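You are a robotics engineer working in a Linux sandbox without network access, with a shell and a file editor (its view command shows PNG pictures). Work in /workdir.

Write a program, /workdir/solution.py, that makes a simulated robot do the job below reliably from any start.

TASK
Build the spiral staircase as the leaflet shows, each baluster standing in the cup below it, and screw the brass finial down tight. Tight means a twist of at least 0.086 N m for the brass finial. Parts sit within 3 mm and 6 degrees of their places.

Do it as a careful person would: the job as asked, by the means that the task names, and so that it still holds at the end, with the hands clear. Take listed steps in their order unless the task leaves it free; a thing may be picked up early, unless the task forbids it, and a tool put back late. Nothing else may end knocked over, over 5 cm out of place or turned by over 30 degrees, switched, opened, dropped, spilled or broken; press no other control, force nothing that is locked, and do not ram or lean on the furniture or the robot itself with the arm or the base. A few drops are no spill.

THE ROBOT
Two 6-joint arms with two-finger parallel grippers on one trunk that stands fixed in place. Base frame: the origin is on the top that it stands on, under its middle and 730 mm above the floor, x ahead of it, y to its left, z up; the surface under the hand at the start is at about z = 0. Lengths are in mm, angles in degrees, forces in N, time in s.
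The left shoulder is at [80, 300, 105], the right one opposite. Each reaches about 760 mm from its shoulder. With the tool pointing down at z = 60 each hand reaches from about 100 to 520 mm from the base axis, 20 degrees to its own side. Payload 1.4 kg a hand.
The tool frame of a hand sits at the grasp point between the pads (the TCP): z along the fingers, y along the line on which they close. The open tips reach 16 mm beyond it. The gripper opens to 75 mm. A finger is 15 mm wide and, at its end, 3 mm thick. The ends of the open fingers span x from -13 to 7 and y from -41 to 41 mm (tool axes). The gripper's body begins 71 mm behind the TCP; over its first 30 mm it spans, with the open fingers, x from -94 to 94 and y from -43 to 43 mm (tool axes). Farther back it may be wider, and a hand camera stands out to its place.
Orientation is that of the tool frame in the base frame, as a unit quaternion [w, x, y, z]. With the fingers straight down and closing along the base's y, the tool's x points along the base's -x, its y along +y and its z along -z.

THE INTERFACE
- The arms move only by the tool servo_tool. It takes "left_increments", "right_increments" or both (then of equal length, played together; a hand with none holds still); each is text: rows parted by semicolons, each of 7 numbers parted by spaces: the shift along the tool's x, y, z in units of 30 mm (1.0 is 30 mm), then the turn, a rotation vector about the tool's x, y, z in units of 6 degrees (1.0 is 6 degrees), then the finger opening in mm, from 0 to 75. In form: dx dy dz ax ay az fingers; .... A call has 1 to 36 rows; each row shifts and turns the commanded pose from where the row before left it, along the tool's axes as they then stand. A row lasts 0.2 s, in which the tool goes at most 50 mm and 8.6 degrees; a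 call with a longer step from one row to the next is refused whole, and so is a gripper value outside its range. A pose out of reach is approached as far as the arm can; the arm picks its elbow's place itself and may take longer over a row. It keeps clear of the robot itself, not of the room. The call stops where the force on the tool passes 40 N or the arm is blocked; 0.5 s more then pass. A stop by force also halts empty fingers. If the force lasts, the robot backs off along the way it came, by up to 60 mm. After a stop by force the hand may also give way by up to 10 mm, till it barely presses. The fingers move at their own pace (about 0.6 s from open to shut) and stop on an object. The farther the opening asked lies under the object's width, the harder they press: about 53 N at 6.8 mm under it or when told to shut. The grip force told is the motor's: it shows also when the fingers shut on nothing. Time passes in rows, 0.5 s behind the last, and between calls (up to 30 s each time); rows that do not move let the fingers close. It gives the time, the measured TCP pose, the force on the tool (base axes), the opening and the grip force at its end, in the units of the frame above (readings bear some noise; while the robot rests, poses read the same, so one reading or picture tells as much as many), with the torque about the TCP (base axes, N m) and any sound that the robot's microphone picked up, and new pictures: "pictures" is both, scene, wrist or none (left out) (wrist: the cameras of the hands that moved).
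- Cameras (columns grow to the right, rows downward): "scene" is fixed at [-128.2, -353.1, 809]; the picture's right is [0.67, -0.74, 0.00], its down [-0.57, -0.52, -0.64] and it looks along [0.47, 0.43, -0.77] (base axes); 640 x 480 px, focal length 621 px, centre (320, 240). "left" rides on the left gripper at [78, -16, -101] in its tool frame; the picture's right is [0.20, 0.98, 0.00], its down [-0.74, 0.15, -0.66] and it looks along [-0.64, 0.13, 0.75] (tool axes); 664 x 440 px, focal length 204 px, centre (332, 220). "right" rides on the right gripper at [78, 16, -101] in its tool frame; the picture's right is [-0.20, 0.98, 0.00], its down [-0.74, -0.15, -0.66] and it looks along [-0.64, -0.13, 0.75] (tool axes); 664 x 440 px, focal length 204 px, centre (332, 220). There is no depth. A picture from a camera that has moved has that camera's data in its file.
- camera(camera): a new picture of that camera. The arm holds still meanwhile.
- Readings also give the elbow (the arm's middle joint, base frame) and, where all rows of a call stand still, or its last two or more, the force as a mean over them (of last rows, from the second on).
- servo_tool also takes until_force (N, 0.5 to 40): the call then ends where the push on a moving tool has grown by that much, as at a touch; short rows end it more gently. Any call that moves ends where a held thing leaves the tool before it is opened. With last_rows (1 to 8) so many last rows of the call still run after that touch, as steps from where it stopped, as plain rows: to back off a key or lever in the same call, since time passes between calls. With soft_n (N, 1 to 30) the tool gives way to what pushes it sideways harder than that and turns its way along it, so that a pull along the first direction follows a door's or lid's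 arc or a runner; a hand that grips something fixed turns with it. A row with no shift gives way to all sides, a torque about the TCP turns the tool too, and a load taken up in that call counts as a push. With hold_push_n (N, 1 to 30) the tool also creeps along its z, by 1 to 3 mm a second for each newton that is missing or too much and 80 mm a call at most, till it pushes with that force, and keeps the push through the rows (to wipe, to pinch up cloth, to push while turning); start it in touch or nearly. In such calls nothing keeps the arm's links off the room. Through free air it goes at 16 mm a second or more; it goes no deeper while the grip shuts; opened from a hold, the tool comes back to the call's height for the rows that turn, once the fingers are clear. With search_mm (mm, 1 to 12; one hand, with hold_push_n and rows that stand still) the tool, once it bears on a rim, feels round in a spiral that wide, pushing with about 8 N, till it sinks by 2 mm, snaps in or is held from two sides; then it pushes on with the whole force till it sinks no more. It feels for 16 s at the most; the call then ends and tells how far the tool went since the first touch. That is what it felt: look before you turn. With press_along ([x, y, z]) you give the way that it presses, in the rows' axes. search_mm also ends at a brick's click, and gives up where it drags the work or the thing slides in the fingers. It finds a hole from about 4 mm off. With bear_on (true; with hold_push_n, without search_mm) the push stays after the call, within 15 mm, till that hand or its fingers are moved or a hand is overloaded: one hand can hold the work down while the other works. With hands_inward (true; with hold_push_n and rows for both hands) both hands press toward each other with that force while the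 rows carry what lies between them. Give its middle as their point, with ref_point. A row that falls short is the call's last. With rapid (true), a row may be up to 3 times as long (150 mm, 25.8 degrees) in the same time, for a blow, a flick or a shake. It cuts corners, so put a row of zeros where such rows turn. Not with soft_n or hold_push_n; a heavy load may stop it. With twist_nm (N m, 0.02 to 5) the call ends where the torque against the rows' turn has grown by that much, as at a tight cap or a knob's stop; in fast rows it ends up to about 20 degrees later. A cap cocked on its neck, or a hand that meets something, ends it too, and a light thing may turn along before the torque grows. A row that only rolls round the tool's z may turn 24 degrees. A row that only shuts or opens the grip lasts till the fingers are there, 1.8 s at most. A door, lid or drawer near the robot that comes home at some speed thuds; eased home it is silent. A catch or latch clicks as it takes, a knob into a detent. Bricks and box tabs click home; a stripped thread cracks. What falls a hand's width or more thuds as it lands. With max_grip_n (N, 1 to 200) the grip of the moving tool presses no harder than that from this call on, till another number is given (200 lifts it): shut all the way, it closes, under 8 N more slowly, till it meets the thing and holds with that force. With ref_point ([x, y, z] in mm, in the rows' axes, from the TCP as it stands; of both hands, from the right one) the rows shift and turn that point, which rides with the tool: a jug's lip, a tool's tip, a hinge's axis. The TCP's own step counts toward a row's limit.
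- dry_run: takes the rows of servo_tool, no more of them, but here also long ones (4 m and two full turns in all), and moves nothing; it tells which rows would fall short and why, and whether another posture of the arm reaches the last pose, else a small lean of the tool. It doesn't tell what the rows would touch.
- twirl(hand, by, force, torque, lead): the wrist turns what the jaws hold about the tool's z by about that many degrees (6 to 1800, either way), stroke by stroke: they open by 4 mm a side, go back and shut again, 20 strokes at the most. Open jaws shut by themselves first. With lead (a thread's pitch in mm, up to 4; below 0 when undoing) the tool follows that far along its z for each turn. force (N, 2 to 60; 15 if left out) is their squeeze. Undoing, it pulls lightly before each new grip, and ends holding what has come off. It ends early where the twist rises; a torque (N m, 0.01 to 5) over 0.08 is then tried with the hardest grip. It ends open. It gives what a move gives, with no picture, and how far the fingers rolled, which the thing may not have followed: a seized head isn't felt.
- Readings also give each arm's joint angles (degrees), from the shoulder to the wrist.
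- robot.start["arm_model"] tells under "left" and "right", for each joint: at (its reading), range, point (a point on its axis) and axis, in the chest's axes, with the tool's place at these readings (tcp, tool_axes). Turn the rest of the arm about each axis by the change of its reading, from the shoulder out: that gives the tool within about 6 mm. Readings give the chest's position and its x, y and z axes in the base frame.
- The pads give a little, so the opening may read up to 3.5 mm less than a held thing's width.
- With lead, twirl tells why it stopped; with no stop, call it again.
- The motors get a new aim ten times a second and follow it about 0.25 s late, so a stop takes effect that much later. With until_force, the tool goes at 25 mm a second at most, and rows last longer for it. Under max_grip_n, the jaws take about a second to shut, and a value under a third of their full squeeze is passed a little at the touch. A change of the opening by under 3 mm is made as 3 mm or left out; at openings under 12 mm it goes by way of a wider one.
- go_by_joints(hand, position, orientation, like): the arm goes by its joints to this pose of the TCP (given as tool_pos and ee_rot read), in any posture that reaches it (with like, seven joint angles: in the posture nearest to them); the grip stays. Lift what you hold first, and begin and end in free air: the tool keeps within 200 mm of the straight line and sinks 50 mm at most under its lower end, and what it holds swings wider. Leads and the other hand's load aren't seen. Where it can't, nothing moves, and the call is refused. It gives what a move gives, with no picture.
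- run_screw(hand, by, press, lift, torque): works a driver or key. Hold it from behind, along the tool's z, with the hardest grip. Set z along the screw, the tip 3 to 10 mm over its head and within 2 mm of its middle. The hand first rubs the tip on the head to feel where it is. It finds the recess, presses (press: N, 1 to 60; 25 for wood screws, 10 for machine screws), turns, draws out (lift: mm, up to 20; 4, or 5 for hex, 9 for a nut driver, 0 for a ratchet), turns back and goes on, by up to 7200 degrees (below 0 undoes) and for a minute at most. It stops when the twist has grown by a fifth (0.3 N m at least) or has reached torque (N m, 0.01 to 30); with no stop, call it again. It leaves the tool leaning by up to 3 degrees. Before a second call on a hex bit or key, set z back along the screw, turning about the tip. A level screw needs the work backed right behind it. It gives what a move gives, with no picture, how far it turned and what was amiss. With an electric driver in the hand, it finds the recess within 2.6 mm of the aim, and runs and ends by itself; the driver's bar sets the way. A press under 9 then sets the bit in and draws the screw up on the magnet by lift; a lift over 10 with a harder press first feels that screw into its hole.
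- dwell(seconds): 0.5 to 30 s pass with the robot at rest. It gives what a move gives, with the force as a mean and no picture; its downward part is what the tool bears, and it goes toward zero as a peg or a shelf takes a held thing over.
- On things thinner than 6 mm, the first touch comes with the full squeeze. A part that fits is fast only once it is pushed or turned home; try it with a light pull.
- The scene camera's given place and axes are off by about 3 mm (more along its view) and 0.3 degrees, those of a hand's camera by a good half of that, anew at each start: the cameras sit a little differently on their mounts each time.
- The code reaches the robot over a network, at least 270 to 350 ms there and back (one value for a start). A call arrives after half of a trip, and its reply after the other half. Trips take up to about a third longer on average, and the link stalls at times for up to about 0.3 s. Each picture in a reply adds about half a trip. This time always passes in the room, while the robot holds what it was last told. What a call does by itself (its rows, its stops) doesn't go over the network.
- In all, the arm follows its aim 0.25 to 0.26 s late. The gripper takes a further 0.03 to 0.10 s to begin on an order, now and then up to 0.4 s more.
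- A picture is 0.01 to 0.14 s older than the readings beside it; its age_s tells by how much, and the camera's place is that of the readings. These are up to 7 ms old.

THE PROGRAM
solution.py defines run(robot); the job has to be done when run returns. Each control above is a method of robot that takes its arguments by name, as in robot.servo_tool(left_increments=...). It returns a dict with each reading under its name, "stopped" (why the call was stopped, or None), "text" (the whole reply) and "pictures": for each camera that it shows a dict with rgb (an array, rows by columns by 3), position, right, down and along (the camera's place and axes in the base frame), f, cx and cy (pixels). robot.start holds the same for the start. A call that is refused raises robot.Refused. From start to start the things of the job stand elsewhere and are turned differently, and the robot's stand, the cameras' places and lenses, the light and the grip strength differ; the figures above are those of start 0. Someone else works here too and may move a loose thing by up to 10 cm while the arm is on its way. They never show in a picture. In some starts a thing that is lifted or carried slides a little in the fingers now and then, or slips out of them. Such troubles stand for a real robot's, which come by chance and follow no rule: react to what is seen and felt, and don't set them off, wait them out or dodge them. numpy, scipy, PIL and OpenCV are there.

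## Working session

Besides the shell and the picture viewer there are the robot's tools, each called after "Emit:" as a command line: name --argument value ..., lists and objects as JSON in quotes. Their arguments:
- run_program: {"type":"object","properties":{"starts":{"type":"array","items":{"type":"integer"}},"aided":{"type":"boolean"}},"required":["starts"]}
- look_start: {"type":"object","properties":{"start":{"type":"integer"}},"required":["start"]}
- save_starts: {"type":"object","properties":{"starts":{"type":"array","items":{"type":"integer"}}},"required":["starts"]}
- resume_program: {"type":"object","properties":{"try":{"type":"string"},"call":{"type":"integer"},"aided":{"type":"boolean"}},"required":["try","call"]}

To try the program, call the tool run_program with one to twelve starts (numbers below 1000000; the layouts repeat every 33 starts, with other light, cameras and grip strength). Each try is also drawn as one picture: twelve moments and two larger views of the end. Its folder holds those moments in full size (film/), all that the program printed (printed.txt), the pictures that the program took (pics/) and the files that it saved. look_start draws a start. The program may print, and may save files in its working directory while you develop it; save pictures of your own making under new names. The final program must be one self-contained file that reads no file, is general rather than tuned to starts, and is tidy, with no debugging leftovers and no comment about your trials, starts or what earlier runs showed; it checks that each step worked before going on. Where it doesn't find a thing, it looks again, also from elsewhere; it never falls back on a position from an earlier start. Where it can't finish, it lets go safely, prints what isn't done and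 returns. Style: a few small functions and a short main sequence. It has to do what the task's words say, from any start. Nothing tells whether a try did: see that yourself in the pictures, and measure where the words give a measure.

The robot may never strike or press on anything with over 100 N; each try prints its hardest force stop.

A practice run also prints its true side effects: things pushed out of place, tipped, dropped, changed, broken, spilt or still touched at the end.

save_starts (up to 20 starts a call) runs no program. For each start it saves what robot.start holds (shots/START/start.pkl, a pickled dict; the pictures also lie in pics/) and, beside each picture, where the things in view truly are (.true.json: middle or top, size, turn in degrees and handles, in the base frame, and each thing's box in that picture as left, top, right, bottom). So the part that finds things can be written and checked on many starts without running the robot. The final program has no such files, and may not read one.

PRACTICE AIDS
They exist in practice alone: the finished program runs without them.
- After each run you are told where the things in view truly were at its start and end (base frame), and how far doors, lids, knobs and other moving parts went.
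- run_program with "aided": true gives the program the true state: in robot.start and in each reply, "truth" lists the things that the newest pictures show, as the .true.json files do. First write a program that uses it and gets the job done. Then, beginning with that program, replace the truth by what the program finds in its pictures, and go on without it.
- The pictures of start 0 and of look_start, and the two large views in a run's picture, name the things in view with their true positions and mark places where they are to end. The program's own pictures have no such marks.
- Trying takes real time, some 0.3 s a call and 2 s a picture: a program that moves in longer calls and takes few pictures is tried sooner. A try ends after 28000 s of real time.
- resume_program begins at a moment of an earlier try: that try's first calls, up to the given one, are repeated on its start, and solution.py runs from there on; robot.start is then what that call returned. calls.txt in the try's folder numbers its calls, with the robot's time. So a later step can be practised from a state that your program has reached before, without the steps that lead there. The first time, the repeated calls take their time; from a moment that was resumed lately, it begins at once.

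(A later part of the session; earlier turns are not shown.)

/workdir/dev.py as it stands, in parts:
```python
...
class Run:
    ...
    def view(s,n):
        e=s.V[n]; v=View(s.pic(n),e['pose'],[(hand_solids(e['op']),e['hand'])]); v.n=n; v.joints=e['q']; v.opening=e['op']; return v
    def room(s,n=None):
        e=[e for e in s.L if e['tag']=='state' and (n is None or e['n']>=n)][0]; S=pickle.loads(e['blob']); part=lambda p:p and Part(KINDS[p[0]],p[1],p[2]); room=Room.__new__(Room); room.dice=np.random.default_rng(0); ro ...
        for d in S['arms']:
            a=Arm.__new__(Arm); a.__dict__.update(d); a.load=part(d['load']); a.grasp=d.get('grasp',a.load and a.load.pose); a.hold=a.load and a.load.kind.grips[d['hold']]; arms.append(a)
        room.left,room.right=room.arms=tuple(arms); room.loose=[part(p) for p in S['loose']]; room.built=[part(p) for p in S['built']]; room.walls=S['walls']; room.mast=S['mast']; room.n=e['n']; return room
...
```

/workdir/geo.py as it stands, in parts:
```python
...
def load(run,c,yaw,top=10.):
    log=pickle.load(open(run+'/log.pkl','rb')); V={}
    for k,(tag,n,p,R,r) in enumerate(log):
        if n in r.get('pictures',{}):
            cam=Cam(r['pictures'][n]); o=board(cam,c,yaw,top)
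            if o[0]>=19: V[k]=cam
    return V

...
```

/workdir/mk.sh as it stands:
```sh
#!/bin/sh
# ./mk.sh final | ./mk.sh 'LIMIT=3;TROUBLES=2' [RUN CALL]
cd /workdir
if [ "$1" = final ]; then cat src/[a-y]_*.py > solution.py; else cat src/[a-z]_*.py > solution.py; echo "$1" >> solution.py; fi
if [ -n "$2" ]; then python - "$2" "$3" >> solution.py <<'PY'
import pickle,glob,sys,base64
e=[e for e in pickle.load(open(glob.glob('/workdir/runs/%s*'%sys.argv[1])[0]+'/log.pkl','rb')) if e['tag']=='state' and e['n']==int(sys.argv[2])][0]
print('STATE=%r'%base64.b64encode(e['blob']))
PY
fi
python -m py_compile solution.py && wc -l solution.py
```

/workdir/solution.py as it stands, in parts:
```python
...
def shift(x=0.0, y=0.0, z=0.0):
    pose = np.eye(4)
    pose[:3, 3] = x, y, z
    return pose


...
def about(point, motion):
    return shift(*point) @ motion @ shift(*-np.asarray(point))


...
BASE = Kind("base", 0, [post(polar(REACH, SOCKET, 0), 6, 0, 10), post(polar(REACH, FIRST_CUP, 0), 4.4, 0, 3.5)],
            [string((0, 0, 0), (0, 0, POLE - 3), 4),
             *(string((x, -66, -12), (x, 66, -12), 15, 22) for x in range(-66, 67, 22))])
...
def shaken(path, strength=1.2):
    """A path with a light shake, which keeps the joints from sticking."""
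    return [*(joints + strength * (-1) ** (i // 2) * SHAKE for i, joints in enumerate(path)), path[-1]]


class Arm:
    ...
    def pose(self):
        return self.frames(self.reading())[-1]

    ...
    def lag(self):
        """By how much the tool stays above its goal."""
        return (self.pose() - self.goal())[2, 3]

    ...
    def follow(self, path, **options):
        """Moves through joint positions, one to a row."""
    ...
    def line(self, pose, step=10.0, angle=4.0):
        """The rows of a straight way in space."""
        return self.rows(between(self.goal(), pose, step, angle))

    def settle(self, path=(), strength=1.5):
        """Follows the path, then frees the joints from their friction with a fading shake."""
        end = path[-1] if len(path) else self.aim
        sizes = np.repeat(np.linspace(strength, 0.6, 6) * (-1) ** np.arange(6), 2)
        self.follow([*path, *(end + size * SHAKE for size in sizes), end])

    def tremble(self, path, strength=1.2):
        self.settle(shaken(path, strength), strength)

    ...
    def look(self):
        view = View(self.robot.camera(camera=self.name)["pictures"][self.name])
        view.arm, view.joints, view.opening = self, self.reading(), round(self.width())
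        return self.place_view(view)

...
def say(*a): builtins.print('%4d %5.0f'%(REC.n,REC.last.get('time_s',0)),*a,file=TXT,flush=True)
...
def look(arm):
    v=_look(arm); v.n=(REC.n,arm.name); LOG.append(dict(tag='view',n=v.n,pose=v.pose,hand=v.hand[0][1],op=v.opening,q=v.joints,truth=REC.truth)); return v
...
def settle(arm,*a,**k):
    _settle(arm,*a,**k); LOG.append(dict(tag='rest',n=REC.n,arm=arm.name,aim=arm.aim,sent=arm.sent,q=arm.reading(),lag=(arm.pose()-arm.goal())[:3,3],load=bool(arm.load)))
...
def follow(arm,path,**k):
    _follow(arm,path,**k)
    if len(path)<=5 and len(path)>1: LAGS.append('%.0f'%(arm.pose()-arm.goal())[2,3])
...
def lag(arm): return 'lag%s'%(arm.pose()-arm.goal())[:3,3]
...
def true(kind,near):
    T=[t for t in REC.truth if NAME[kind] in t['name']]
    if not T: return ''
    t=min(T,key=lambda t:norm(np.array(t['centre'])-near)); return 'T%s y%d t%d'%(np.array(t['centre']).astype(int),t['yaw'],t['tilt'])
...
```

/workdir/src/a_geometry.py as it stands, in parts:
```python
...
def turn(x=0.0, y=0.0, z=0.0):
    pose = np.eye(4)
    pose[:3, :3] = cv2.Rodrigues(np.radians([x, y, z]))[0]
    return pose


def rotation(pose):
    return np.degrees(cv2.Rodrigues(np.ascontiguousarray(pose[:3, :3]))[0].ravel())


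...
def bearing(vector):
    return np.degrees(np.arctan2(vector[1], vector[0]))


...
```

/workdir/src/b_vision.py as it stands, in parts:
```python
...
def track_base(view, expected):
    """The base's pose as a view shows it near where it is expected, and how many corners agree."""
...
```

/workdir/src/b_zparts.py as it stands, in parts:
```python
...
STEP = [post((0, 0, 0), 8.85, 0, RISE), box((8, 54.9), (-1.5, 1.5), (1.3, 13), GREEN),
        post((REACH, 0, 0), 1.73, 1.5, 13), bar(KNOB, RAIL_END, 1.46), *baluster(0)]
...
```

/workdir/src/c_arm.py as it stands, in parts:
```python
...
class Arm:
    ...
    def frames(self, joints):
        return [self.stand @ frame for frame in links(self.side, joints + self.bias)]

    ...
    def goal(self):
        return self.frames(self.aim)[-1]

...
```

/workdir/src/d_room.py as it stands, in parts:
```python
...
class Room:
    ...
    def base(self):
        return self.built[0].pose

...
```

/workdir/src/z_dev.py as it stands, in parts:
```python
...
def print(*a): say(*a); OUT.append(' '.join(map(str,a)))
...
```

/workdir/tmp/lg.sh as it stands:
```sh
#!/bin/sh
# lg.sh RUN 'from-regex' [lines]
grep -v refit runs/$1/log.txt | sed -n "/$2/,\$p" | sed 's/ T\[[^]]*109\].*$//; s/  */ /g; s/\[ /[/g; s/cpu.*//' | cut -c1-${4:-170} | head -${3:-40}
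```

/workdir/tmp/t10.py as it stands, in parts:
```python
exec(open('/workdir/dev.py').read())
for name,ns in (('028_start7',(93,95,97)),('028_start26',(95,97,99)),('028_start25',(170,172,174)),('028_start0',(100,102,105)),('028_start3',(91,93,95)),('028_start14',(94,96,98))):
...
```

Emit:
run_program --starts '[0,3,7,14,25,26,10,18]' --aided true

```text
start 0: the program ran to its end; ended at 950 s after 345 calls; force stops 0; side effects: none; picture: runs/029_start0/film.png
truly, at the start (base frame, mm): tiled stair base middle [373.0, 125.0, 109.0], turned -83.0 degrees; stair tread middle [270.0, -32.0, 42.0], turned -90.0 degrees; stair tread middle [245.0, -138.0, 38.0], turned -1.0 degrees; stair tread middle [362.0, -32.0, 42.0], turned -90.0 degrees; stair tread middle [110.0, -76.0, 35.0], turned 100.0 degrees; stair tread middle [454.0, -32.0, 42.0], turned -90.0 degrees; stair tread middle [606.0, -128.0, 35.0], turned 47.0 degrees; stair tread middle [419.0, 306.0, 36.0], turned -98.0 degrees; stair landing middle [109.0, 94.0, 33.0], turned 107.0 degrees; pole sleeve middle [242.0, 120.0, 33.0], turned -90.0 degrees; newel post middle [242.0, 70.0, 39.0], turned -90.0 degrees; brass finial middle [240.0, 227.0, 12.0], turned -90.0 degrees; glazed side panel middle [433.0, -294.0, 45.0], turned -90.0 degrees; glazed side panel middle [471.0, -294.0, 45.0], turned -90.0 degrees; glazed roof panel middle [352.0, -282.0, 9.0], turned -90.0 degrees; glazed roof panel middle [260.0, -282.0, 9.0], turned -90.0 degrees
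truly, at the end (base frame, mm): tiled stair base middle [373.0, 125.0, 109.0], turned -83.0 degrees; stair tread middle [381.0, 95.0, 101.0], turned -87.0 degrees; stair tread middle [245.0, -138.0, 38.0], turned -1.0 degrees; stair tread middle [348.0, 107.0, 50.0], turned -158.0 degrees; stair tread middle [110.0, -76.0, 35.0], turned 100.0 degrees; stair tread middle [376.0, 94.0, 84.0], turned -97.0 degrees; stair tread middle [606.0, -128.0, 35.0], turned 47.0 degrees; stair tread middle [360.0, 97.0, 67.0], turned -127.0 degrees; stair landing middle [109.0, 94.0, 33.0], turned 107.0 degrees; pole sleeve middle [242.0, 120.0, 33.0], turned -90.0 degrees; newel post middle [313.0, 137.0, 48.0], turned -125.0 degrees; brass finial middle [240.0, 227.0, 12.0], turned -90.0 degrees; glazed roof panel middle [260.0, -282.0, 9.0], turned -90.0 degrees; glazed roof panel middle [352.0, -282.0, 9.0], turned -90.0 degrees; glazed side panel middle [433.0, -294.0, 45.0], turned -90.0 degrees; cactus house footing middle [320.0, -490.0, 56.0], turned -90.0 degrees
built 4 real 905 troubles 5 ['Trouble: the left arm finds no free way.']

start 3: the program ran to its end; ended at 2059 s after 761 calls; force stops 0; side effects: none; picture: runs/029_start3/film.png
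truly, at the start (base frame, mm): tiled stair base middle [386.0, 533.0, 109.0], turned -70.0 degrees; stair tread middle [270.0, 368.0, 42.0], turned -90.0 degrees; stair tread middle [73.0, 457.0, 35.0], turned 2.0 degrees; stair tread middle [134.0, 578.0, 35.0], turned 131.0 degrees; stair tread middle [275.0, 257.0, 42.0], turned -84.0 degrees; stair tread middle [454.0, 376.0, 40.0], turned 22.0 degrees; stair tread middle [454.0, 271.0, 42.0], turned -90.0 degrees; stair tread middle [182.0, 796.0, 35.0], turned 30.0 degrees; stair landing middle [415.0, 705.0, 34.0], turned -172.0 degrees; pole sleeve middle [242.0, 520.0, 33.0], turned -90.0 degrees; newel post middle [242.0, 470.0, 39.0], turned -90.0 degrees; brass finial middle [151.0, 454.0, 9.0], turned -165.0 degrees; potting bench middle [312.0, -275.0, 22.0], turned -90.0 degrees; door gable middle [435.0, -254.0, 74.0], turned 0.0 degrees; blue cactus planter middle [243.0, -231.0, 17.0], turned -87.0 degrees; cactus house footing middle [320.0, -90.0, 56.0], turned -90.0 degrees
truly, at the end (base frame, mm): tiled stair base middle [386.0, 533.0, 109.0], turned -70.0 degrees; stair tread middle [409.0, 512.0, 101.0], turned -54.0 degrees; stair tread middle [416.0, 526.0, 118.0], turned -24.0 degrees; stair tread middle [366.0, 510.0, 50.0], turned -145.0 degrees; stair tread middle [396.0, 504.0, 84.0], turned -84.0 degrees; stair tread middle [415.0, 542.0, 135.0], turned 6.0 degrees; stair tread middle [380.0, 503.0, 67.0], turned -114.0 degrees; stair tread middle [407.0, 556.0, 152.0], turned 36.0 degrees; stair landing middle [358.0, 508.0, 192.0], turned -174.0 degrees; pole sleeve middle [242.0, 520.0, 33.0], turned -90.0 degrees; newel post middle [325.0, 530.0, 48.0], turned -143.0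 degrees; brass finial middle [151.0, 454.0, 9.0], turned -165.0 degrees; potting bench middle [312.0, -275.0, 22.0], turned -90.0 degrees; blue cactus planter middle [243.0, -231.0, 17.0], turned -87.0 degrees; door gable middle [435.0, -254.0, 74.0], turned 0.0 degrees; glazed roof panel middle [260.0, 118.0, 9.0], turned -90.0 degrees
built 8 real 1932 troubles 5 ['Trouble: the base is nowhere to be seen.']

start 7: the program ran to its end; ended at 1210 s after 460 calls; force stops 0; side effects: none; picture: runs/029_start7/film.png
truly, at the start (base frame, mm): tiled stair base middle [396.0, 115.0, 109.0], turned -91.0 degrees; stair tread middle [225.0, 12.0, 36.0], turned -1.0 degrees; stair tread middle [136.0, 125.0, 35.0], turned 115.0 degrees; stair tread middle [362.0, -32.0, 42.0], turned -90.0 degrees; stair tread middle [240.0, -137.0, 38.0], turned 95.0 degrees; stair tread middle [454.0, -32.0, 42.0], turned -90.0 degrees; stair tread middle [463.0, -123.0, 40.0], turned 41.0 degrees; stair tread middle [224.0, 306.0, 40.0], turned -74.0 degrees; stair landing middle [438.0, 273.0, 33.0], turned 155.0 degrees; pole sleeve middle [242.0, 120.0, 33.0], turned -90.0 degrees; newel post middle [242.0, 70.0, 39.0], turned -90.0 degrees; brass finial middle [322.0, 278.0, 14.0], turned 153.0 degrees; glazed side panel middle [433.0, -294.0, 45.0], turned -90.0 degrees; glazed side panel middle [471.0, -294.0, 45.0], turned -90.0 degrees; glazed roof panel middle [352.0, -282.0, 9.0], turned -90.0 degrees; glazed roof panel middle [260.0, -282.0, 9.0], turned -90.0 degrees
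truly, at the end (base frame, mm): tiled stair base middle [477.0, 104.0, 109.0], turned -90.0 degrees; stair tread middle [225.0, 12.0, 36.0], turned -1.0 degrees; stair tread middle [476.0, 73.0, 84.0], turned -104.0 degrees; stair tread middle [461.0, 78.0, 67.0], turned -134.0 degrees; stair tread middle [157.0, 387.0, 35.0], turned 61.0 degrees; stair tread middle [451.0, 89.0, 50.0], turned -164.0 degrees; stair tread middle [463.0, -123.0, 40.0], turned 41.0 degrees; stair tread middle [226.0, 298.0, 41.0], turned -70.0 degrees; stair landing middle [438.0, 273.0, 33.0], turned 155.0 degrees; pole sleeve middle [242.0, 120.0, 33.0], turned -90.0 degrees; newel post middle [419.0, 123.0, 48.0], turned -130.0 degrees; brass finial middle [322.0, 278.0, 14.0], turned 153.0 degrees; glazed roof panel middle [260.0, -282.0, 9.0], turned -90.0 degrees; glazed roof panel middle [352.0, -282.0, 9.0], turned -90.0 degrees; glazed side panel middle [433.0, -294.0, 45.0], turned -90.0 degrees; glazed side panel middle [471.0, -294.0, 45.0], turned -90.0 degrees
built 4 real 1179 troubles 5 ['Trouble: the tread has slipped from the left hand.']

start 14: the program ran to its end; ended at 2039 s after 640 calls; force stops 0; side effects: none; picture: runs/029_start14/film.png
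truly, at the start (base frame, mm): tiled stair base middle [389.0, 121.0, 109.0], turned -90.0 degrees; stair tread middle [270.0, -32.0, 42.0], turned -90.0 degrees; stair tread middle [270.0, -129.0, 42.0], turned -90.0 degrees; stair tread middle [99.0, -85.0, 35.0], turned 3.0 degrees; stair tread middle [362.0, -129.0, 42.0], turned -90.0 degrees; stair tread middle [379.0, -36.0, 40.0], turned 157.0 degrees; stair tread middle [469.0, -140.0, 41.0], turned 29.0 degrees; stair tread middle [169.0, 199.0, 35.0], turned -30.0 degrees; stair landing middle [280.0, 277.0, 38.0], turned 111.0 degrees; pole sleeve middle [242.0, 120.0, 33.0], turned -90.0 degrees; newel post middle [242.0, 70.0, 39.0], turned -90.0 degrees; brass finial middle [188.0, -19.0, 9.0], turned -161.0 degrees; glazed side panel middle [433.0, -294.0, 45.0], turned -90.0 degrees; glazed side panel middle [471.0, -294.0, 45.0], turned -90.0 degrees; glazed roof panel middle [352.0, -282.0, 9.0], turned -90.0 degrees; glazed roof panel middle [260.0, -282.0, 9.0], turned -90.0 degrees
truly, at the end (base frame, mm): tiled stair base middle [389.0, 121.0, 109.0], turned -90.0 degrees; stair tread middle [404.0, 94.0, 101.0], turned -74.0 degrees; stair tread middle [374.0, 95.0, 67.0], turned -134.0 degrees; stair tread middle [104.0, 88.0, 35.0], turned 0.0 degrees; stair tread middle [389.0, 90.0, 84.0], turned -104.0 degrees; stair tread middle [379.0, -36.0, 40.0], turned 157.0 degrees; stair tread middle [109.0, -173.0, 35.0], turned -1.0 degrees; stair tread middle [363.0, 106.0, 50.0], turned -164.0 degrees; stair landing middle [280.0, 277.0, 38.0], turned 111.0 degrees; pole sleeve middle [242.0, 120.0, 33.0], turned -90.0 degrees; newel post middle [331.0, 140.0, 48.0], turned -120.0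 degrees; brass finial middle [188.0, -19.0, 9.0], turned -161.0 degrees; glazed roof panel middle [260.0, -282.0, 9.0], turned -90.0 degrees; cactus house footing middle [320.0, -490.0, 56.0], turned -90.0 degrees; glazed roof panel middle [352.0, -282.0, 9.0], turned -90.0 degrees; glazed side panel middle [433.0, -294.0, 45.0], turned -90.0 degrees
built 5 real 1834 troubles 0 ['Not done: part 6, a tread, and those after it are not in place.']

start 25: the program ran to its end; ended at 1778 s after 627 calls; force stops 0; side effects: none; picture: runs/029_start25/film.png
truly, at the start (base frame, mm): tiled stair base middle [357.0, 325.0, 109.0], turned 180.0 degrees; stair tread middle [155.0, 149.0, 35.0], turned -163.0 degrees; stair tread middle [270.0, 71.0, 42.0], turned -90.0 degrees; stair tread middle [362.0, 168.0, 42.0], turned -90.0 degrees; stair tread middle [149.0, 386.0, 35.0], turned -162.0 degrees; stair tread middle [454.0, 168.0, 42.0], turned -90.0 degrees; stair tread middle [530.0, 18.0, 35.0], turned 101.0 degrees; stair tread middle [294.0, 582.0, 35.0], turned 164.0 degrees; stair landing middle [456.0, 517.0, 33.0], turned -121.0 degrees; newel post middle [242.0, 270.0, 39.0], turned -90.0 degrees; brass finial middle [340.0, 76.0, 14.0], turned -4.0 degrees; crested ridge middle [445.0, -290.0, 21.0], turned -90.0 degrees; cactus house footing middle [320.0, -290.0, 56.0], turned -90.0 degrees; door gable middle [435.0, -454.0, 74.0], turned 0.0 degrees; glazed side panel middle [433.0, -94.0, 45.0], turned -90.0 degrees; potting bench middle [312.0, -475.0, 22.0], turned -90.0 degrees
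truly, at the end (base frame, mm): tiled stair base middle [357.0, 325.0, 109.0], turned 180.0 degrees; stair tread middle [341.0, 299.0, 118.0], turned -134.0 degrees; stair tread middle [331.0, 341.0, 67.0], turned 136.0 degrees; stair tread middle [330.0, 310.0, 101.0], turned -164.0 degrees; stair tread middle [356.0, 294.0, 135.0], turned -104.0 degrees; stair tread middle [326.0, 326.0, 84.0], turned 166.0 degrees; stair tread middle [530.0, 18.0, 35.0], turned 101.0 degrees; stair tread middle [343.0, 352.0, 50.0], turned 105.0 degrees; stair landing middle [456.0, 517.0, 33.0], turned -121.0 degrees; pole sleeve middle [242.0, 320.0, 33.0], turned -90.0 degrees; newel post middle [377.0, 383.0, 48.0], turned -130.0 degrees; brass finial middle [340.0, 76.0, 14.0], turned -4.0 degrees; blue cactus planter middle [243.0, -431.0, 17.0], turned -87.0 degrees; cactus house footing middle [320.0, -290.0, 56.0], turned -90.0 degrees; potting bench middle [312.0, -475.0, 22.0], turned -90.0 degrees; door gable middle [435.0, -454.0, 74.0], turned 0.0 degrees
built 7 real 1598 troubles 5 ['Trouble: neither hand can get at a tread.']

start 26: the program ran to its end; ended at 1977 s after 729 calls; force stops 0; side effects: stair finial is still touched; picture: runs/029_start26/film.png
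truly, at the start (base frame, mm): tiled stair base middle [304.0, 113.0, 109.0], turned -167.0 degrees; stair tread middle [220.0, -32.0, 42.0], turned -90.0 degrees; stair tread middle [153.0, -132.0, 36.0], turned 105.0 degrees; stair tread middle [102.0, 5.0, 35.0], turned 130.0 degrees; stair tread middle [303.0, -116.0, 42.0], turned -99.0 degrees; stair tread middle [404.0, -32.0, 42.0], turned -90.0 degrees; stair tread middle [424.0, -140.0, 41.0], turned 13.0 degrees; stair tread middle [399.0, 297.0, 35.0], turned -104.0 degrees; stair landing middle [66.0, 143.0, 33.0], turned 88.0 degrees; pole sleeve middle [192.0, 120.0, 33.0], turned -90.0 degrees; newel post middle [192.0, 70.0, 39.0], turned -90.0 degrees; brass finial middle [221.0, 364.0, 9.0], turned 67.0 degrees; glazed side panel middle [383.0, -294.0, 45.0], turned -90.0 degrees; glazed side panel middle [421.0, -294.0, 45.0], turned -90.0 degrees; glazed roof panel middle [302.0, -282.0, 9.0], turned -90.0 degrees; staircase leaflet middle [570.0, 193.0, 133.0], turned -91.0 degrees
truly, at the end (base frame, mm): tiled stair base middle [304.0, 113.0, 109.0], turned -167.0 degrees; stair tread middle [281.0, 93.0, 100.0], turned -151.0 degrees; stair tread middle [310.0, 82.0, 134.0], turned -91.0 degrees; stair tread middle [324.0, 89.0, 152.0], turned -62.0 degrees; stair tread middle [294.0, 84.0, 117.0], turned -121.0 degrees; stair tread middle [274.0, 107.0, 84.0], turned 179.0 degrees; stair tread middle [284.0, 136.0, 50.0], turned 118.0 degrees; stair tread middle [275.0, 122.0, 67.0], turned 148.0 degrees; stair landing middle [341.0, 115.0, 169.0], turned -32.0 degrees; pole sleeve middle [304.0, 113.0, 179.0], turned -100.0 degrees; newel post middle [310.0, 174.0, 48.0], turned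 -79.0 degrees; brass finial middle [222.0, 359.0, 242.0], turned 166.0 degrees; glazed roof panel middle [210.0, -282.0, 9.0], turned -90.0 degrees; cactus house footing middle [270.0, -490.0, 56.0], turned -90.0 degrees; glazed roof panel middle [302.0, -282.0, 9.0], turned -90.0 degrees; glazed side panel middle [383.0, -294.0, 45.0], turned -90.0 degrees
built 10 real 2097 troubles 5 ['Trouble: the base is nowhere to be seen.']

start 10: the program ran to its end; ended at 1038 s after 379 calls; force stops 0; side effects: none; picture: runs/029_start10/film.png
truly, at the start (base frame, mm): tiled stair base middle [413.0, 134.0, 109.0], turned -88.0 degrees; stair tread middle [142.0, 95.0, 35.0], turned -177.0 degrees; stair tread middle [236.0, -108.0, 38.0], turned -97.0 degrees; stair tread middle [234.0, 208.0, 38.0], turned -132.0 degrees; stair tread middle [362.0, -129.0, 42.0], turned -90.0 degrees; stair tread middle [454.0, -32.0, 42.0], turned -90.0 degrees; stair tread middle [478.0, -136.0, 42.0], turned -126.0 degrees; stair tread middle [338.0, 403.0, 35.0], turned -52.0 degrees; stair landing middle [441.0, 346.0, 33.0], turned 59.0 degrees; pole sleeve middle [242.0, 120.0, 33.0], turned -90.0 degrees; newel post middle [242.0, 70.0, 39.0], turned -90.0 degrees; brass finial middle [124.0, 1.0, 9.0], turned -127.0 degrees; glazed side panel middle [433.0, -294.0, 45.0], turned -90.0 degrees; glazed side panel middle [471.0, -294.0, 45.0], turned -90.0 degrees; glazed roof panel middle [352.0, -282.0, 9.0], turned -90.0 degrees; glazed roof panel middle [260.0, -282.0, 9.0], turned -90.0 degrees
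truly, at the end (base frame, mm): tiled stair base middle [413.0, 134.0, 109.0], turned -88.0 degrees; stair tread middle [142.0, 95.0, 35.0], turned -177.0 degrees; stair tread middle [414.0, 103.0, 84.0], turned -102.0 degrees; stair tread middle [234.0, 208.0, 38.0], turned -132.0 degrees; stair tread middle [429.0, 107.0, 101.0], turned -72.0 degrees; stair tread middle [388.0, 118.0, 50.0], turned -162.0 degrees; stair tread middle [438.0, 114.0, 236.0], turned -50.0 degrees; stair tread middle [399.0, 107.0, 67.0], turned -132.0 degrees; stair landing middle [441.0, 346.0, 33.0], turned 59.0 degrees; pole sleeve middle [242.0, 120.0, 33.0], turned -90.0 degrees; newel post middle [355.0, 151.0, 48.0], turned -109.0 degrees; brass finial middle [124.0, 1.0, 9.0], turned -127.0 degrees; glazed roof panel middle [260.0, -282.0, 9.0], turned -90.0 degrees; cactus house footing middle [320.0, -490.0, 56.0], turned -90.0 degrees; glazed roof panel middle [352.0, -282.0, 9.0], turned -90.0 degrees; glazed side panel middle [433.0, -294.0, 45.0], turned -90.0 degrees
built 5 real 947 troubles 5 ['Trouble: the tread on the pole is out of reach.']

start 18: the program ran to its end; ended at 1138 s after 413 calls; force stops 0; side effects: stair tread is still touched; picture: runs/029_start18/film.png
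truly, at the start (base frame, mm): tiled stair base middle [402.0, 122.0, 109.0], turned -3.0 degrees; stair tread middle [270.0, -32.0, 42.0], turned -90.0 degrees; stair tread middle [270.0, -129.0, 42.0], turned -90.0 degrees; stair tread middle [157.0, 100.0, 35.0], turned -50.0 degrees; stair tread middle [367.0, -27.0, 40.0], turned 17.0 degrees; stair tread middle [98.0, -20.0, 35.0], turned 74.0 degrees; stair tread middle [500.0, -102.0, 37.0], turned 17.0 degrees; stair tread middle [282.0, 375.0, 35.0], turned 93.0 degrees; stair landing middle [235.0, 254.0, 38.0], turned -93.0 degrees; pole sleeve middle [242.0, 120.0, 33.0], turned -90.0 degrees; newel post middle [242.0, 70.0, 39.0], turned -90.0 degrees; brass finial middle [295.0, 59.0, 9.0], turned -36.0 degrees; glazed side panel middle [433.0, -294.0, 45.0], turned -90.0 degrees; glazed side panel middle [471.0, -294.0, 45.0], turned -90.0 degrees; glazed roof panel middle [352.0, -282.0, 9.0], turned -90.0 degrees; glazed roof panel middle [260.0, -282.0, 9.0], turned -90.0 degrees
truly, at the end (base frame, mm): tiled stair base middle [451.0, 200.0, 117.0], turned -14.0 degrees; stair tread middle [468.0, 179.0, 72.0], turned -58.0 degrees; stair tread middle [452.0, 172.0, 57.0], turned -89.0 degrees; stair tread middle [244.0, 330.0, 239.0], turned 122.0 degrees; stair tread middle [367.0, -27.0, 40.0], turned 17.0 degrees; stair tread middle [98.0, -20.0, 35.0], turned 74.0 degrees; stair tread middle [500.0, -102.0, 37.0], turned 17.0 degrees; stair tread middle [282.0, 375.0, 35.0], turned 93.0 degrees; stair landing middle [235.0, 254.0, 38.0], turned -93.0 degrees; pole sleeve middle [242.0, 120.0, 33.0], turned -90.0 degrees; newel post middle [413.0, 149.0, 58.0], turned -143.0 degrees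; brass finial middle [295.0, 59.0, 9.0], turned -36.0 degrees; glazed roof panel middle [260.0, -282.0, 9.0], turned -90.0 degrees; cactus house footing middle [320.0, -490.0, 56.0], turned -90.0 degrees; glazed roof panel middle [352.0, -282.0, 9.0], turned -90.0 degrees; glazed side panel middle [433.0, -294.0, 45.0], turned -90.0 degrees
built 3 real 1061 troubles 5 ['Trouble: there is no place for the tread.']
```

```bash
cd /workdir; for s in 0 3 7 14 25 26 10 18; do echo "== $s: acc $(grep -c 'accept True' runs/029_start$s/log.txt) rej $(grep -c 'accept False' runs/029_start$s/log.txt)"; grep -E 'Trouble|Not done|!!' runs/029_start$s/log.txt | sed 's/  */ /g;s/Trouble: //' | cut -c1-70 | paste - - - ; done
```

```text
== 0: acc 4 rej 0
 309 859 the tread sticks on the pole.	 311 862 !! servo_tool None {'heard': 'thud'}	 334 928 the left arm finds no free way.
 337 934 the left arm finds no free way.	 340 940 the left arm finds no free way.	 343 947 the left arm finds no free way.
== 3: acc 8 rej 1
 623 1714 the pole is not where it should be.	 659 1802 the base is nowhere to be seen.	 692 1886 the base is nowhere to be seen.
 726 1971 the base is nowhere to be seen.	 759 2055 the base is nowhere to be seen.	
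== 7: acc 4 rej 1
 362 950 the left arm cannot reach a pose.	 370 974 the pole is not where it should be.	 400 1054 the base is nowhere to be seen.
 429 1128 the base is nowhere to be seen.	 451 1187 !! servo_tool stopped in row 5 (left hand): the held thing l	 455 1201 the tread has slipped from the left hand.
== 14: acc 5 rej 0
 637 2028 Not done: part 6, a tread, and those after it are not in pla		
== 25: acc 7 rej 3
 617 1747 neither hand can get at a tread.	 619 1760 neither hand can get at a tread.	 621 1765 neither hand can get at a tread.
 623 1769 neither hand can get at a tread.	 625 1773 neither hand can get at a tread.	
== 26: acc 10 rej 1
 594 1608 the pole is not where it should be.	 626 1691 the base is nowhere to be seen.	 659 1780 the base is nowhere to be seen.
 692 1871 the base is nowhere to be seen.	 727 1974 the base is nowhere to be seen.	
== 10: acc 5 rej 0
 366 1011 the tread sticks on the pole.	 371 1020 the tread on the pole is out of reach.	 373 1024 the tread on the pole is out of reach.
 375 1029 the tread on the pole is out of reach.	 377 1033 the tread on the pole is out of reach.	
== 18: acc 3 rej 2
 221 619 the tread sticks on the pole.	 223 622 !! servo_tool None {'heard': 'thud'}	 381 1047 the tread sticks on the pole.
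 389 1071 the pole is not where it should be.	 409 1126 there is no place for the tread.	 411 1132 there is no place for the tread.
```

```bash
cd /workdir; cat tmp/plan_a.txt tmp/plan_b.txt | sort -n | python3 -c "
import sys,re
for l in sys.stdin:
    w=l.split(' ',2); st=w[2].strip().split('|')
    print(w[0],w[1],'S%d'%l.count(' S'),'re%d'%l.count('>'),[ (i,s[:75]) for i,s in enumerate(st) if 'FAIL' in s or s.count(' S')>2])
" | cut -c1-230; pgrep -f plan.py | wc -l
```

```text
0 34 S3 re4 []
1 36 S2 re7 [(7, 'tr FAIL [array([154., 241.])]')]
2 27 S1 re2 []
3 27 S1 re4 []
4 32 S1 re2 []
5 55 S4 re3 [(7, 'tr Sl(h-150/-20) Sl(78/40) Sl(78/40) FAIL [array([130., 520.])]'), (8, 'la FAIL [array([460., 690.])]')]
6 49 S2 re1 [(7, 'tr FAIL [array([633., -44.])]')]
7 119 S2 re4 []
8 125 S2 re3 []
9 68 S2 re4 [(7, 'tr FAIL [array([ 562., -184.])]')]
10 36 S0 re3 []
11 49 S1 re2 [(7, 'tr FAIL [array([ 595., -166.])]')]
12 63 S4 re4 []
13 54 S2 re4 []
14 44 S1 re2 []
15 47 S2 re3 []
16 32 S0 re5 []
17 38 S1 re3 []
18 59 S5 re2 []
19 136 S4 re4 [(5, 'tr Sl(-102/5) Sl(-102/20) Sl(-102/20) FAIL [array([364., -36.]), array([ 49')]
20 50 S4 re4 []
21 43 S1 re8 []
22 28 S0 re2 []
23 46 S2 re5 [(7, 'tr FAIL [array([611., -92.])]')]
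24 91 S3 re3 [(5, 'tr Sl(-102/5) Sl(-102/20) Sl(-102/20) FAIL [array([102., -90.]), array([170')]
25 41 S2 re2 []
26 44 S2 re5 []
27 106 S3 re1 [(6, 'tr Sl(-102/-10) Sl(78/40) Sl(78/40) FAIL [array([170., 520.]), array([290.,'), (10, 'fi FAIL [array([134., 215.])]')]
28 54 S3 re4 []
29 32 S1 re2 []
30 55 S2 re5 []
31 37 S3 re2 []
32 41 S1 re1 [(7, 'tr FAIL [array([521.,   6.])]')]
0
```

```bash
cd /workdir; tmp/lg.sh 029_start0 '^ 28[0-9].*took' 14 140; echo; tmp/lg.sh 029_start10 '^ 33[0-9].*took' 14 140; echo;  tmp/lg.sh 029_start18 '^ 19[0-9].*took' 16 140; grep -h 'lags' runs/029_*/log.txt | sed 's/  */ /g; s/-0/0/g; s/\.0//g' | awk 'NF>13' | cut -d' ' -f4- | cut -c1-75 | paste - - | head -30
```

```text
lags -6 -1 -2 0 0 0 1 0 -1 -1 -1 0 1 2 2 way [[193, 20], [7, 0]]	lags -2 1 -1 -1 -1 0 -1 0 3 2 4 1 way [[176, 5], [7, 0]]
lags -3 -2 -3 -3 -2 -2 -2 -1 0 -2 -1 way [[159, 5], [7, 0]]	lags -5 -2 -3 -1 -2 -2 -2 -2 0 -1 0 0 2 6 3 way [[193, 30], [7, 0]]
lags 0 -1 0 -1 -1 -1 0 1 2 5 5 4 way [[176, 5], [7, 0]]	lags -1 -1 -2 -1 -2 -1 -1 1 2 -2 0 way [[159, 5], [7, 0]]
lags -1 -1 -1 -1 -1 0 0 -1 -1 -1 way [[142, 5], [7, 0]]	lags -6 -2 -1 -2 -1 0 -1 0 2 2 0 1 2 5 3 way [[193, 45], [7, 0]]
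lags -2 -2 -1 -1 -3 -2 -2 1 -1 0 0 -1 way [[176, 5], [7, 0]]	lags -1 1 -1 1 1 0 1 1 3 0 4 way [[159, 5], [7, 0]]
lags -2 0 -3 6 -3 10 -4 7 1 -1 -3 -1 way [[142, -20], [7, 0]]	lags -5 -2 4 1 4 4 -5 -5 2 3 1 1 0 3 -3 -3 way [[193, -35], [7, 0]]
lags -3 -2 8 -3 11 -3 11 -3 9 2 way [[4, -6], [7, 0]]	lags -2 0 -1 -1 1 5 3 4 2 2 3 way [[159, 250], [7, 190]]
lags -1 1 2 2 0 1 2 1 3 way [[8, 192], [7, 105]]	lags -4 -2 0 1 0 0 1 0 0 -1 0 -1 0 2 1 way [[193, 5], [7, 0]]
lags 1 2 0 1 0 2 1 2 1 0 0 0 way [[176, 105], [7, 80]]	lags -1 -1 0 0 0 -2 -1 -1 0 way [[7, 80], [7, 0]]
lags 0 1 0 1 0 1 1 -1 1 3 1 way [[159, 100], [7, 45]]	lags 2 0 1 1 1 0 1 0 0 0 way [[142, 55], [7, 20]]
lags 2 1 1 3 3 2 -1 0 0 way [[125, 10], [7, 0]]	lags 5 1 1 1 1 0 1 2 way [[108, 5], [7, 0]]
lags -3 -2 1 0 0 0 1 0 1 0 0 0 0 1 0 way [[193, -25], [7, 0]]	lags 4 4 4 2 3 3 3 3 2 2 3 1 way [[176, 60], [7, 60]]
lags -2 -1 -1 -1 -1 -1 1 way [[8, 62], [7, 0]]	lags 1 1 0 1 0 0 1 0 1 2 2 way [[159, 25], [7, 0]]
lags 1 1 1 1 0 1 1 1 1 2 way [[142, 5], [7, 0]]	lags -1 1 0 0 0 0 1 2 1 way [[125, 5], [7, 0]]
lags 4 0 0 3 -2 -1 -1 0 way [[108, -15], [7, 0]]	lags 1 3 2 -5 -2 0 -1 way [[91, -15], [7, 0]]
lags 0 0 0 0 1 -1 way [[74, 5], [7, 0]]	lags 1 8 0 2 4 2 5 way [[57, -30], [7, -30]]
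lags -10 1 5 0 1 5 2 5 3 3 1 3 7 4 0 -1 way [[193, -40], [7, 0]]	lags -1 0 1 0 2 6 6 2 1 1 2 4 way [[176, 35], [7, 0]]
lags -2 -1 -1 -1 0 0 0 0 0 1 5 way [[159, 25], [7, 0]]	lags 0 -2 -2 -2 -2 1 4 1 -1 -1 way [[142, 5], [7, 0]]
lags -4 -3 1 0 4 7 12 -1 3 -3 -3 way [[125, 5], [7, 0]]	lags 9 7 6 -4 10 -3 7 4 2 -4 -3 -2 way [[108, -15], [7, 0]]
lags -1 -1 -2 -1 -2 -3 way [[91, 95], [7, 95]]	lags -1 1 -2 -2 1 0 1 3 3 4 way [[7, 95], [7, 0]]
lags -5 -1 -4 -3 -3 -2 -2 -2 -1 -1 -1 -1 1 4 1 way [[193, 30], [7, 0]]	lags 3 14 4 -1 1 1 0 -1 0 2 3 4 2 3 way [[176, 5], [7, 0]]
lags -5 -2 -3 -1 -3 -3 -1 1 2 -4 0 way [[159, 0], [7, 0]]	lags -3 0 -1 -1 -1 -1 -1 0 1 0 way [[142, 170], [7, 170]]
```

```bash
cd /workdir; cat > tmp/lb.sh <<'E'
#!/bin/sh
# lb.sh RUN fromcall tocall [width]
awk -v a=$2 -v b=$3 '$1+0>=a && $1+0<=b && $1 ~ /^[0-9]+$/' runs/$1/log.txt | grep -v -E 'refit|steady right|STEP' | sed 's/ T\[[^]]*109\].*$//; s/  */ /g; s/\[ /[/g; s/ \]/]/g; s/^ *\([0-9]*\) [0-9]*/\1/; s/ base.*//' | cut -c1-${4:-140}
E
chmod +x tmp/lb.sh; tmp/lb.sh 029_start0 255 334; echo; tmp/lb.sh 029_start10 325 368; echo; tmp/lb.sh 029_start18 180 228
```

```text
257 accept True [-0.1 0. -0.8] [0.4 1.8 0.2] tread [376.4 96.4 83.4] y-97 T[376 94 84] y-97 t2 Lt0.79 Lt0.80
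257 take left tread@[266. -3. 4.] 78/35 45
270 took hand[0.6 -0.5 2.][0.1 -0. -0.5] w2.7 Lt0.95
270 thread -30.0
275 sight [-0.4 -0.3 162.5] a-29.7 hand[0.6 -0.9 2.1][0.1 -0. -0.2] w2.7 lag[0.3 -0.8 -3.4] Lt0.88 Lr0.85
279 sight [0.7 -1.4 157.7] a-30.1 hand[0.6 -0.9 2.1][0.4 -0. -0.2] w2.7 lag[-0.4 -0.9 1.] Lt0.88 Lr0.90
283 sight [1.3 1.1 156.8] a-30.2 hand[0.6 -0.8 2.][0.7 -0.1 -0.3] w2.7 lag[1. -1.1 -1.9] Lt0.89 Lr0.87
288 sight [0.3 1. 141.4] a-29.7 hand[0.6 -0.9 2.][0.6 -0. 0.] w2.7 lag[0.8 0.1 -1.7] Lt0.88 Lr0.95
288 lower [373.8 127.3 65.] ..
294 sight [-0.1 0.1 114.] a-20.4 hand[0.6 -1.4 1.9][0.7 -0.1 0.6] w2.7 lag[0.4 -0. -1.7] Lt0.87 Lt0.64
301 sight [-0.3 0. 85.6] a-10.8 hand[0.6 -1.2 1.8][0.7 -0.2 0.5] w2.7 lag[-0.7 -0.3 0.2] Lt0.83 Lt0.83
306 sight [-0.2 0.1 86.] a-10.3 hand[0.6 -1.5 1.9][0.7 -0.1 0.5] w2.7 lag[0.6 0.4 0.8] Lt0.85 Lt0.71
309 Trouble: the tread sticks on the pole.
309 steady left
311 !! servo_tool None {'heard': 'thud'}
313 steady right
314 search tread [374.8 76.6 204.2]
333 found; missing []
333 found; missing []
333 take left tread@[374. 126. 64.] h-210/-20 7.0
334 Trouble: the left arm finds no free way.
334 steady left

328 accept True [-0.2 -0.1 0.4] [0.3 2. -0.7] tread [430.6 103.8 101.1] y-73 T[429 107 101] y-72 t2 Lt0.81 Lt0.96
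328 take left tread@[492. -110. 7.] 78/60 45
342 took hand[0.1 0.6 -0.2][-0.6 0.2 -0.6] w2.9 Lt0.79
342 thread -10.0
346 sight [0.7 0.5 147.4] a-9.9 hand[-0. 1. -0.2][1.5 0.2 -0.5] w2.9 lag[0.1 0.2 -0.3] Lt0.80 Lr0.74
350 sight [0.3 -0.2 141.9] a-9.8 hand[-0. 1. -0.2][1.7 0.2 -0.3] w2.9 lag[-0.2 0.1 1.6] Lt0.81 Lr0.84
352 sight [0.1 1.2 128.6] a-10.3 hand[-0. 1.5 -0.3][2. 0.2 -0.8] w2.9 lag[0.3 0.4 3.] Lt0.83 Lr0.88
352 lower [415.7 131.1 82.] ..
355 sight [-0. 0. 128.5] a-8.8 hand[-0. 0.6 -0.4][2.3 0.2 0.2] w2.9 lag[0.5 1.2 4.3] Lt0.79 Lt0.00
359 sight [0. -0. 126.4] a-9.4 hand[-0. -0.2 -0.3][1.7 0.3 0.6] w2.9 lag[0.8 0.3 1.5] Lt0.84 Lt0.00
363 sight [-0. 0. 125.7] a-9.3 hand[0.1 -1.1 -0.4][1.3 0.1 1.1] w2.9 lag[0.7 1. 0.8] Lt0.84 Lt0.00
366 Trouble: the tread sticks on the pole.
366 steady left

188 took hand[0.5 0.9 0.4][0.4 -0. -1.1] w2.8 Lt0.83
188 thread -20.0
192 sight [-0.8 0.6 199.8] a-19.2 hand[0.4 1. 0.4][0.6 0.2 -0.4] w2.8 lag[0.2 0.4 0.5] Lt0.90 Lr0.89
196 sight [-1.5 -0.7 192.] a-19.9 hand[0.4 0.8 0.4][0.6 0.3 -0.3] w2.8 lag[-1.2 0.7 -0.3] Lt0.89 Lr0.93
200 sight [0.2 -0.1 190.3] a-20.1 hand[0.4 1. 0.3][0.8 0.3 -0.4] w2.8 lag[0.2 -0.6 -1.8] Lt0.85 Lr0.91
202 sight [-0.1 -0. 173.8] a-20.1 hand[0.3 1. 0.4][0.8 0.3 -0.5] w2.8 lag[0.1 0. -2.6] Lt0.90 Lr1.00
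202 lower [404.6 126.1 31.] ..
207 sight [-0. -0. 165.1] a-19.4 hand[0.4 0.9 0.3][1. 0.3 -0.] w2.8 lag[0.1 -0.1 -0.] Lt0.86 Lt0.00
212 sight [-0. 0. 165.5] a-20.3 hand[0.6 1.9 0.2][2.2 0. -0.2] w2.8 lag[-1. 0.3 0.6] Lt0.85 Lt0.00
217 sight [0. -0. 164.9] a-20.3 hand[0.5 2.1 0.2][2.1 0. -0.5] w2.8 lag[-0.1 0. -0.1] Lt0.85 Lt0.00
221 Trouble: the tread sticks on the pole.
221 steady left
223 !! servo_tool None {'heard': 'thud'}
225 steady right
226 search tread [419.9 78.3 233.3]
```

```bash
cd /workdir; export OMP_NUM_THREADS=1; sed -n '290,292p' runs/029_start0/calls.txt | cut -c1-200; cat > tmp/t11.py <<'E'
exec(open('/workdir/dev.py').read())
def rep(name,lo,hi):
    r=Run(name); n0=[e['n'] for e in r.L if e['tag']=='state' and e['n']<lo][-1]; room=r.room(n0); a=room.left
    for e in r.L:
        if e['tag']=='view' and lo<=e['n'][0]<=hi:
            rest=[x for x in r.L if x['tag']=='rest' and x['n']<e['n'][0]][-1]; T=[t for t in r.T if t['n']==e['n']][0]
            P=T['fit']; goal=a.frames(rest['aim'])[-1]; now=a.frames(rest['q'])[-1]; F=turn(z=bearing(P[:3,0])); load=inv(now)@P
            tr=max([t for t in e['truth'] if 'tread' in t['name'] or 'landing' in t['name']],key=lambda t:t['centre'][2])
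            v=r.view(e['n']); b,c=track_base(v,room.base)
            print(e['n'][0],'z%.0f'%P[2,3],'tilt',rotation(inv(F)@P)[:2].round(1),'lagrot',(F[:3,:3].T@rotation(now@inv(goal))).round(1),'hublag',(F[:3,:3].T@(now@load-goal@load)[:3,3]).round(1),'T',tr['tilt'],'cam',c>12 and (F[:3,:3].T@rotation(b@inv(room.base)))[:2].round(1),(rest['q']-rest['aim']).round(1))
rep('029_start0',283,307); rep('029_start10',350,364); rep('029_start18',200,218)
E
python tmp/t11.py | sed 's/  */ /g; s/\[ /[/g; s/ \]/]/g'
```

```text
290 807.6 s servo_tool
291 809.5 s servo_tool
292 811.5 s servo_tool
283 z222 tilt [0.3 -0.] lagrot [-0.1 0. -0.1] hublag [0.9 1.1 -1.8] T 1 cam False [0. 0.2 0.3 -0.3 -0.1 -0.]
288 z206 tilt [-0.4 0.1] lagrot [-0.3 0.1 0.] hublag [-0.3 0.4 -1.6] T 1 cam False [-0.1 0.2 0.1 -0. -0.1 -0.]
294 z179 tilt [-0.1 0.3] lagrot [-0.3 0.3 0.1] hublag [-0.3 0.1 -1.4] T 1 cam False [-0. 0.4 -0.2 0.2 0. 0.]
301 z151 tilt [-0.2 -0.1] lagrot [-0.2 -0.1 0.3] hublag [0.2 -1.2 0.1] T 1 cam False [0. 0.1 -0.2 0.3 -0.1 0.4]
306 z152 tilt [-0.2 -0.2] lagrot [-0.1 -0.3 0.2] hublag [0. 0.3 0.5] T 1 cam [0.3 -0.] [-0.2 0. -0.2 0.1 -0.2 0.1]
350 z225 tilt [0.3 -0.3] lagrot [-0. -0.3 0.] hublag [0.1 -0.1 1.3] T 1 cam False [-0. -0. -0.3 0.1 -0. 0.1]
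352 z211 tilt [0.6 -0.3] lagrot [0.2 -0.3 0.2] hublag [0.2 0.5 2.7] T 1 cam False [0. 0.1 -0.8 0.4 0.2 0.1]
355 z211 tilt [0.4 -0.6] lagrot [-0. -0.6 0.2] hublag [0. 0.9 3.6] T 1 cam False [-0.2 -0. -0.9 0.4 -0.1 0.1]
359 z208 tilt [-0.8 -0.1] lagrot [-0.1 -0.3 0.2] hublag [0.5 0.5 1.2] T 2 cam False [-0.1 0.3 -0.8 0.4 -0.1 0.2]
363 z208 tilt [-0.3 -0.2] lagrot [0. -0. 0.3] hublag [-0.3 1. 0.8] T 1 cam False [-0.2 0.2 -0.5 0.4 0.1 0.1]
200 z221 tilt [-0.1 0.2] lagrot [-0.2 0.3 0.] hublag [0.3 -0.2 -1.6] T 1 cam False [0. 0.3 -0.1 0.1 -0. 0.1]
202 z205 tilt [-0.3 0.4] lagrot [-0.3 0.4 -0.] hublag [-0.4 -0.2 -2.2] T 2 cam False [-0.1 0.3 0.1 0.2 -0.2 0.]
207 z196 tilt [0.1 0.1] lagrot [-0. 0.1 0.1] hublag [0. -0.1 0.1] T 1 cam False [0. 0.2 -0.4 0.3 0.1 0.1]
212 z196 tilt [1.3 -0.3] lagrot [-0. -0.1 -0.1] hublag [-0.5 -0.7 0.5] T 0 cam False [0. -0.3 0.3 -0.1 -0.1 0.]
217 z196 tilt [-0.1 -0.2] lagrot [0. -0.2 -0.] hublag [0.1 -0.1 -0.3] T 1 cam False [-0. -0.3 0.4 -0.4 -0.1 0.]
```

```bash
cd /workdir; cat > exp30.py <<'E'

def lower(room, seat, way):
    left=room.left; offset=(inv(seat)@left.pose()@left.load.pose)[:2,3]/way[0,0]; h0,a0=way[0]
    def P(h,tx=0,ty=0): return seat@shift(*offset*h)@shift(z=h)@turn(z=a0)@about((0,0,8.5),turn(tx,ty))@inv(left.load.pose)
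    def go(name,tx,ty,wob,shake,step=4):
        left.settle(left.line(P(h0,tx,ty))); out=[]; h=h0; k=0
        for c in range(4):
            poses=[]
            for i in range(16//step):
                h-=step; k+=1; poses.append(P(h,tx+wob[0]*np.cos(k*np.pi/2),ty+wob[1]*np.sin(k*np.pi/2)))
            rows=left.rows(poses+[P(h,tx,ty)]*bool(wob[0]+wob[1])); left.follow(shaken(rows,shake) if shake else rows)
            out.append('%.0f'%left.lag())
            if left.lag()>9: break
        rot=(seat@turn(z=a0))[:3,:3].T@rotation(left.pose()@inv(left.goal())); v=left.look(); tr=max([t for t in REC.truth if 'tread' in t['name']],key=lambda t:t['centre'][2]); up=[]
        hn=h+max(left.lag(),0)+2
        while hn<h0-1:
            hn=min(hn+12,h0); left.follow(shaken(left.line(P(hn,0,0.8),3))); up.append('%.0f'%left.lag())
            if left.lag()<-12: say('stuck going up'); left.tremble(left.line(P(hn+left.lag(),0,2),3))
        say('EXP',name,*out,'rot',rot,'T',tr['tilt'],'up',*up,true(BASE,0))
    go('shake',0,0,(0,0),1.2)
    go('plain',0,0,(0,0),0)
    go('up1.2+shake',0,-1.2,(0,0),1.2)
    go('up1.2',0,-1.2,(0,0),0)
    go('wob2',0,0,(2,2),0)
    go('up1+wob2',0,-1,(2,2),0)
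    go('up1+rock2',0,-1,(0,2),0)
    go('down1+shake',0,1,(0,0),1.2)
    go('x+1.2 shake',1.2,0,(0,0),1.2)
    go('x-1.2 shake',-1.2,0,(0,0),1.2)
    go('up2.2+shake',0,-2.2,(0,0),1.2)
    go('shake slow',0,0,(0,0),1.2,2)
    raise Enough
E
./mk.sh 'LIMIT=99;TROUBLES=1' 029_start18 188; cat exp30.py >> solution.py
```

```text
1865 solution.py
```

Emit:
resume_program --try "029_start18" --call 188 --aided true

```text
start 18: the program ran to its end; ended at 821 s after 145 calls; force stops 0; side effects: stair tread is still touched; picture: runs/030_start18/film.png
truly, at the start (base frame, mm): tiled stair base middle [402.0, 122.0, 109.0], turned -3.0 degrees; stair tread middle [270.0, -32.0, 42.0], turned -90.0 degrees; stair tread middle [270.0, -129.0, 42.0], turned -90.0 degrees; stair tread middle [157.0, 100.0, 35.0], turned -50.0 degrees; stair tread middle [367.0, -27.0, 40.0], turned 17.0 degrees; stair tread middle [98.0, -20.0, 35.0], turned 74.0 degrees; stair tread middle [500.0, -102.0, 37.0], turned 17.0 degrees; stair tread middle [282.0, 375.0, 35.0], turned 93.0 degrees; stair landing middle [235.0, 254.0, 38.0], turned -93.0 degrees; pole sleeve middle [242.0, 120.0, 33.0], turned -90.0 degrees; newel post middle [242.0, 70.0, 39.0], turned -90.0 degrees; brass finial middle [295.0, 59.0, 9.0], turned -36.0 degrees; glazed side panel middle [433.0, -294.0, 45.0], turned -90.0 degrees; glazed side panel middle [471.0, -294.0, 45.0], turned -90.0 degrees; glazed roof panel middle [352.0, -282.0, 9.0], turned -90.0 degrees; glazed roof panel middle [260.0, -282.0, 9.0], turned -90.0 degrees
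truly, at the end (base frame, mm): tiled stair base middle [402.0, 122.0, 109.0], turned -3.0 degrees; stair tread middle [419.0, 99.0, 249.0], turned -68.0 degrees; stair tread middle [415.0, 95.0, 50.0], turned -78.0 degrees; stair tread middle [367.0, -27.0, 40.0], turned 17.0 degrees; stair tread middle [500.0, -102.0, 37.0], turned 17.0 degrees; stair tread middle [282.0, 375.0, 35.0], turned 93.0 degrees; stair landing middle [235.0, 254.0, 38.0], turned -93.0 degrees; glazed roof panel middle [260.0, -282.0, 9.0], turned -90.0 degrees; cactus house footing middle [320.0, -490.0, 56.0], turned -90.0 degrees; glazed roof panel middle [352.0, -282.0, 9.0], turned -90.0 degrees; staircase leaflet middle [622.0, 171.0, 133.0], turned -91.0 degrees; glazed side panel middle [433.0, -294.0, 45.0], turned -90.0 degrees; glazed side panel middle [471.0, -294.0, 45.0], turned -90.0 degrees; crested ridge middle [445.0, -490.0, 21.0], turned -90.0 degrees; blue cactus planter middle [243.0, -631.0, 17.0], turned -87.0 degrees; potting bench middle [312.0, -675.0, 22.0], turned -90.0 degrees
built 2 real 373 troubles 0 []
```

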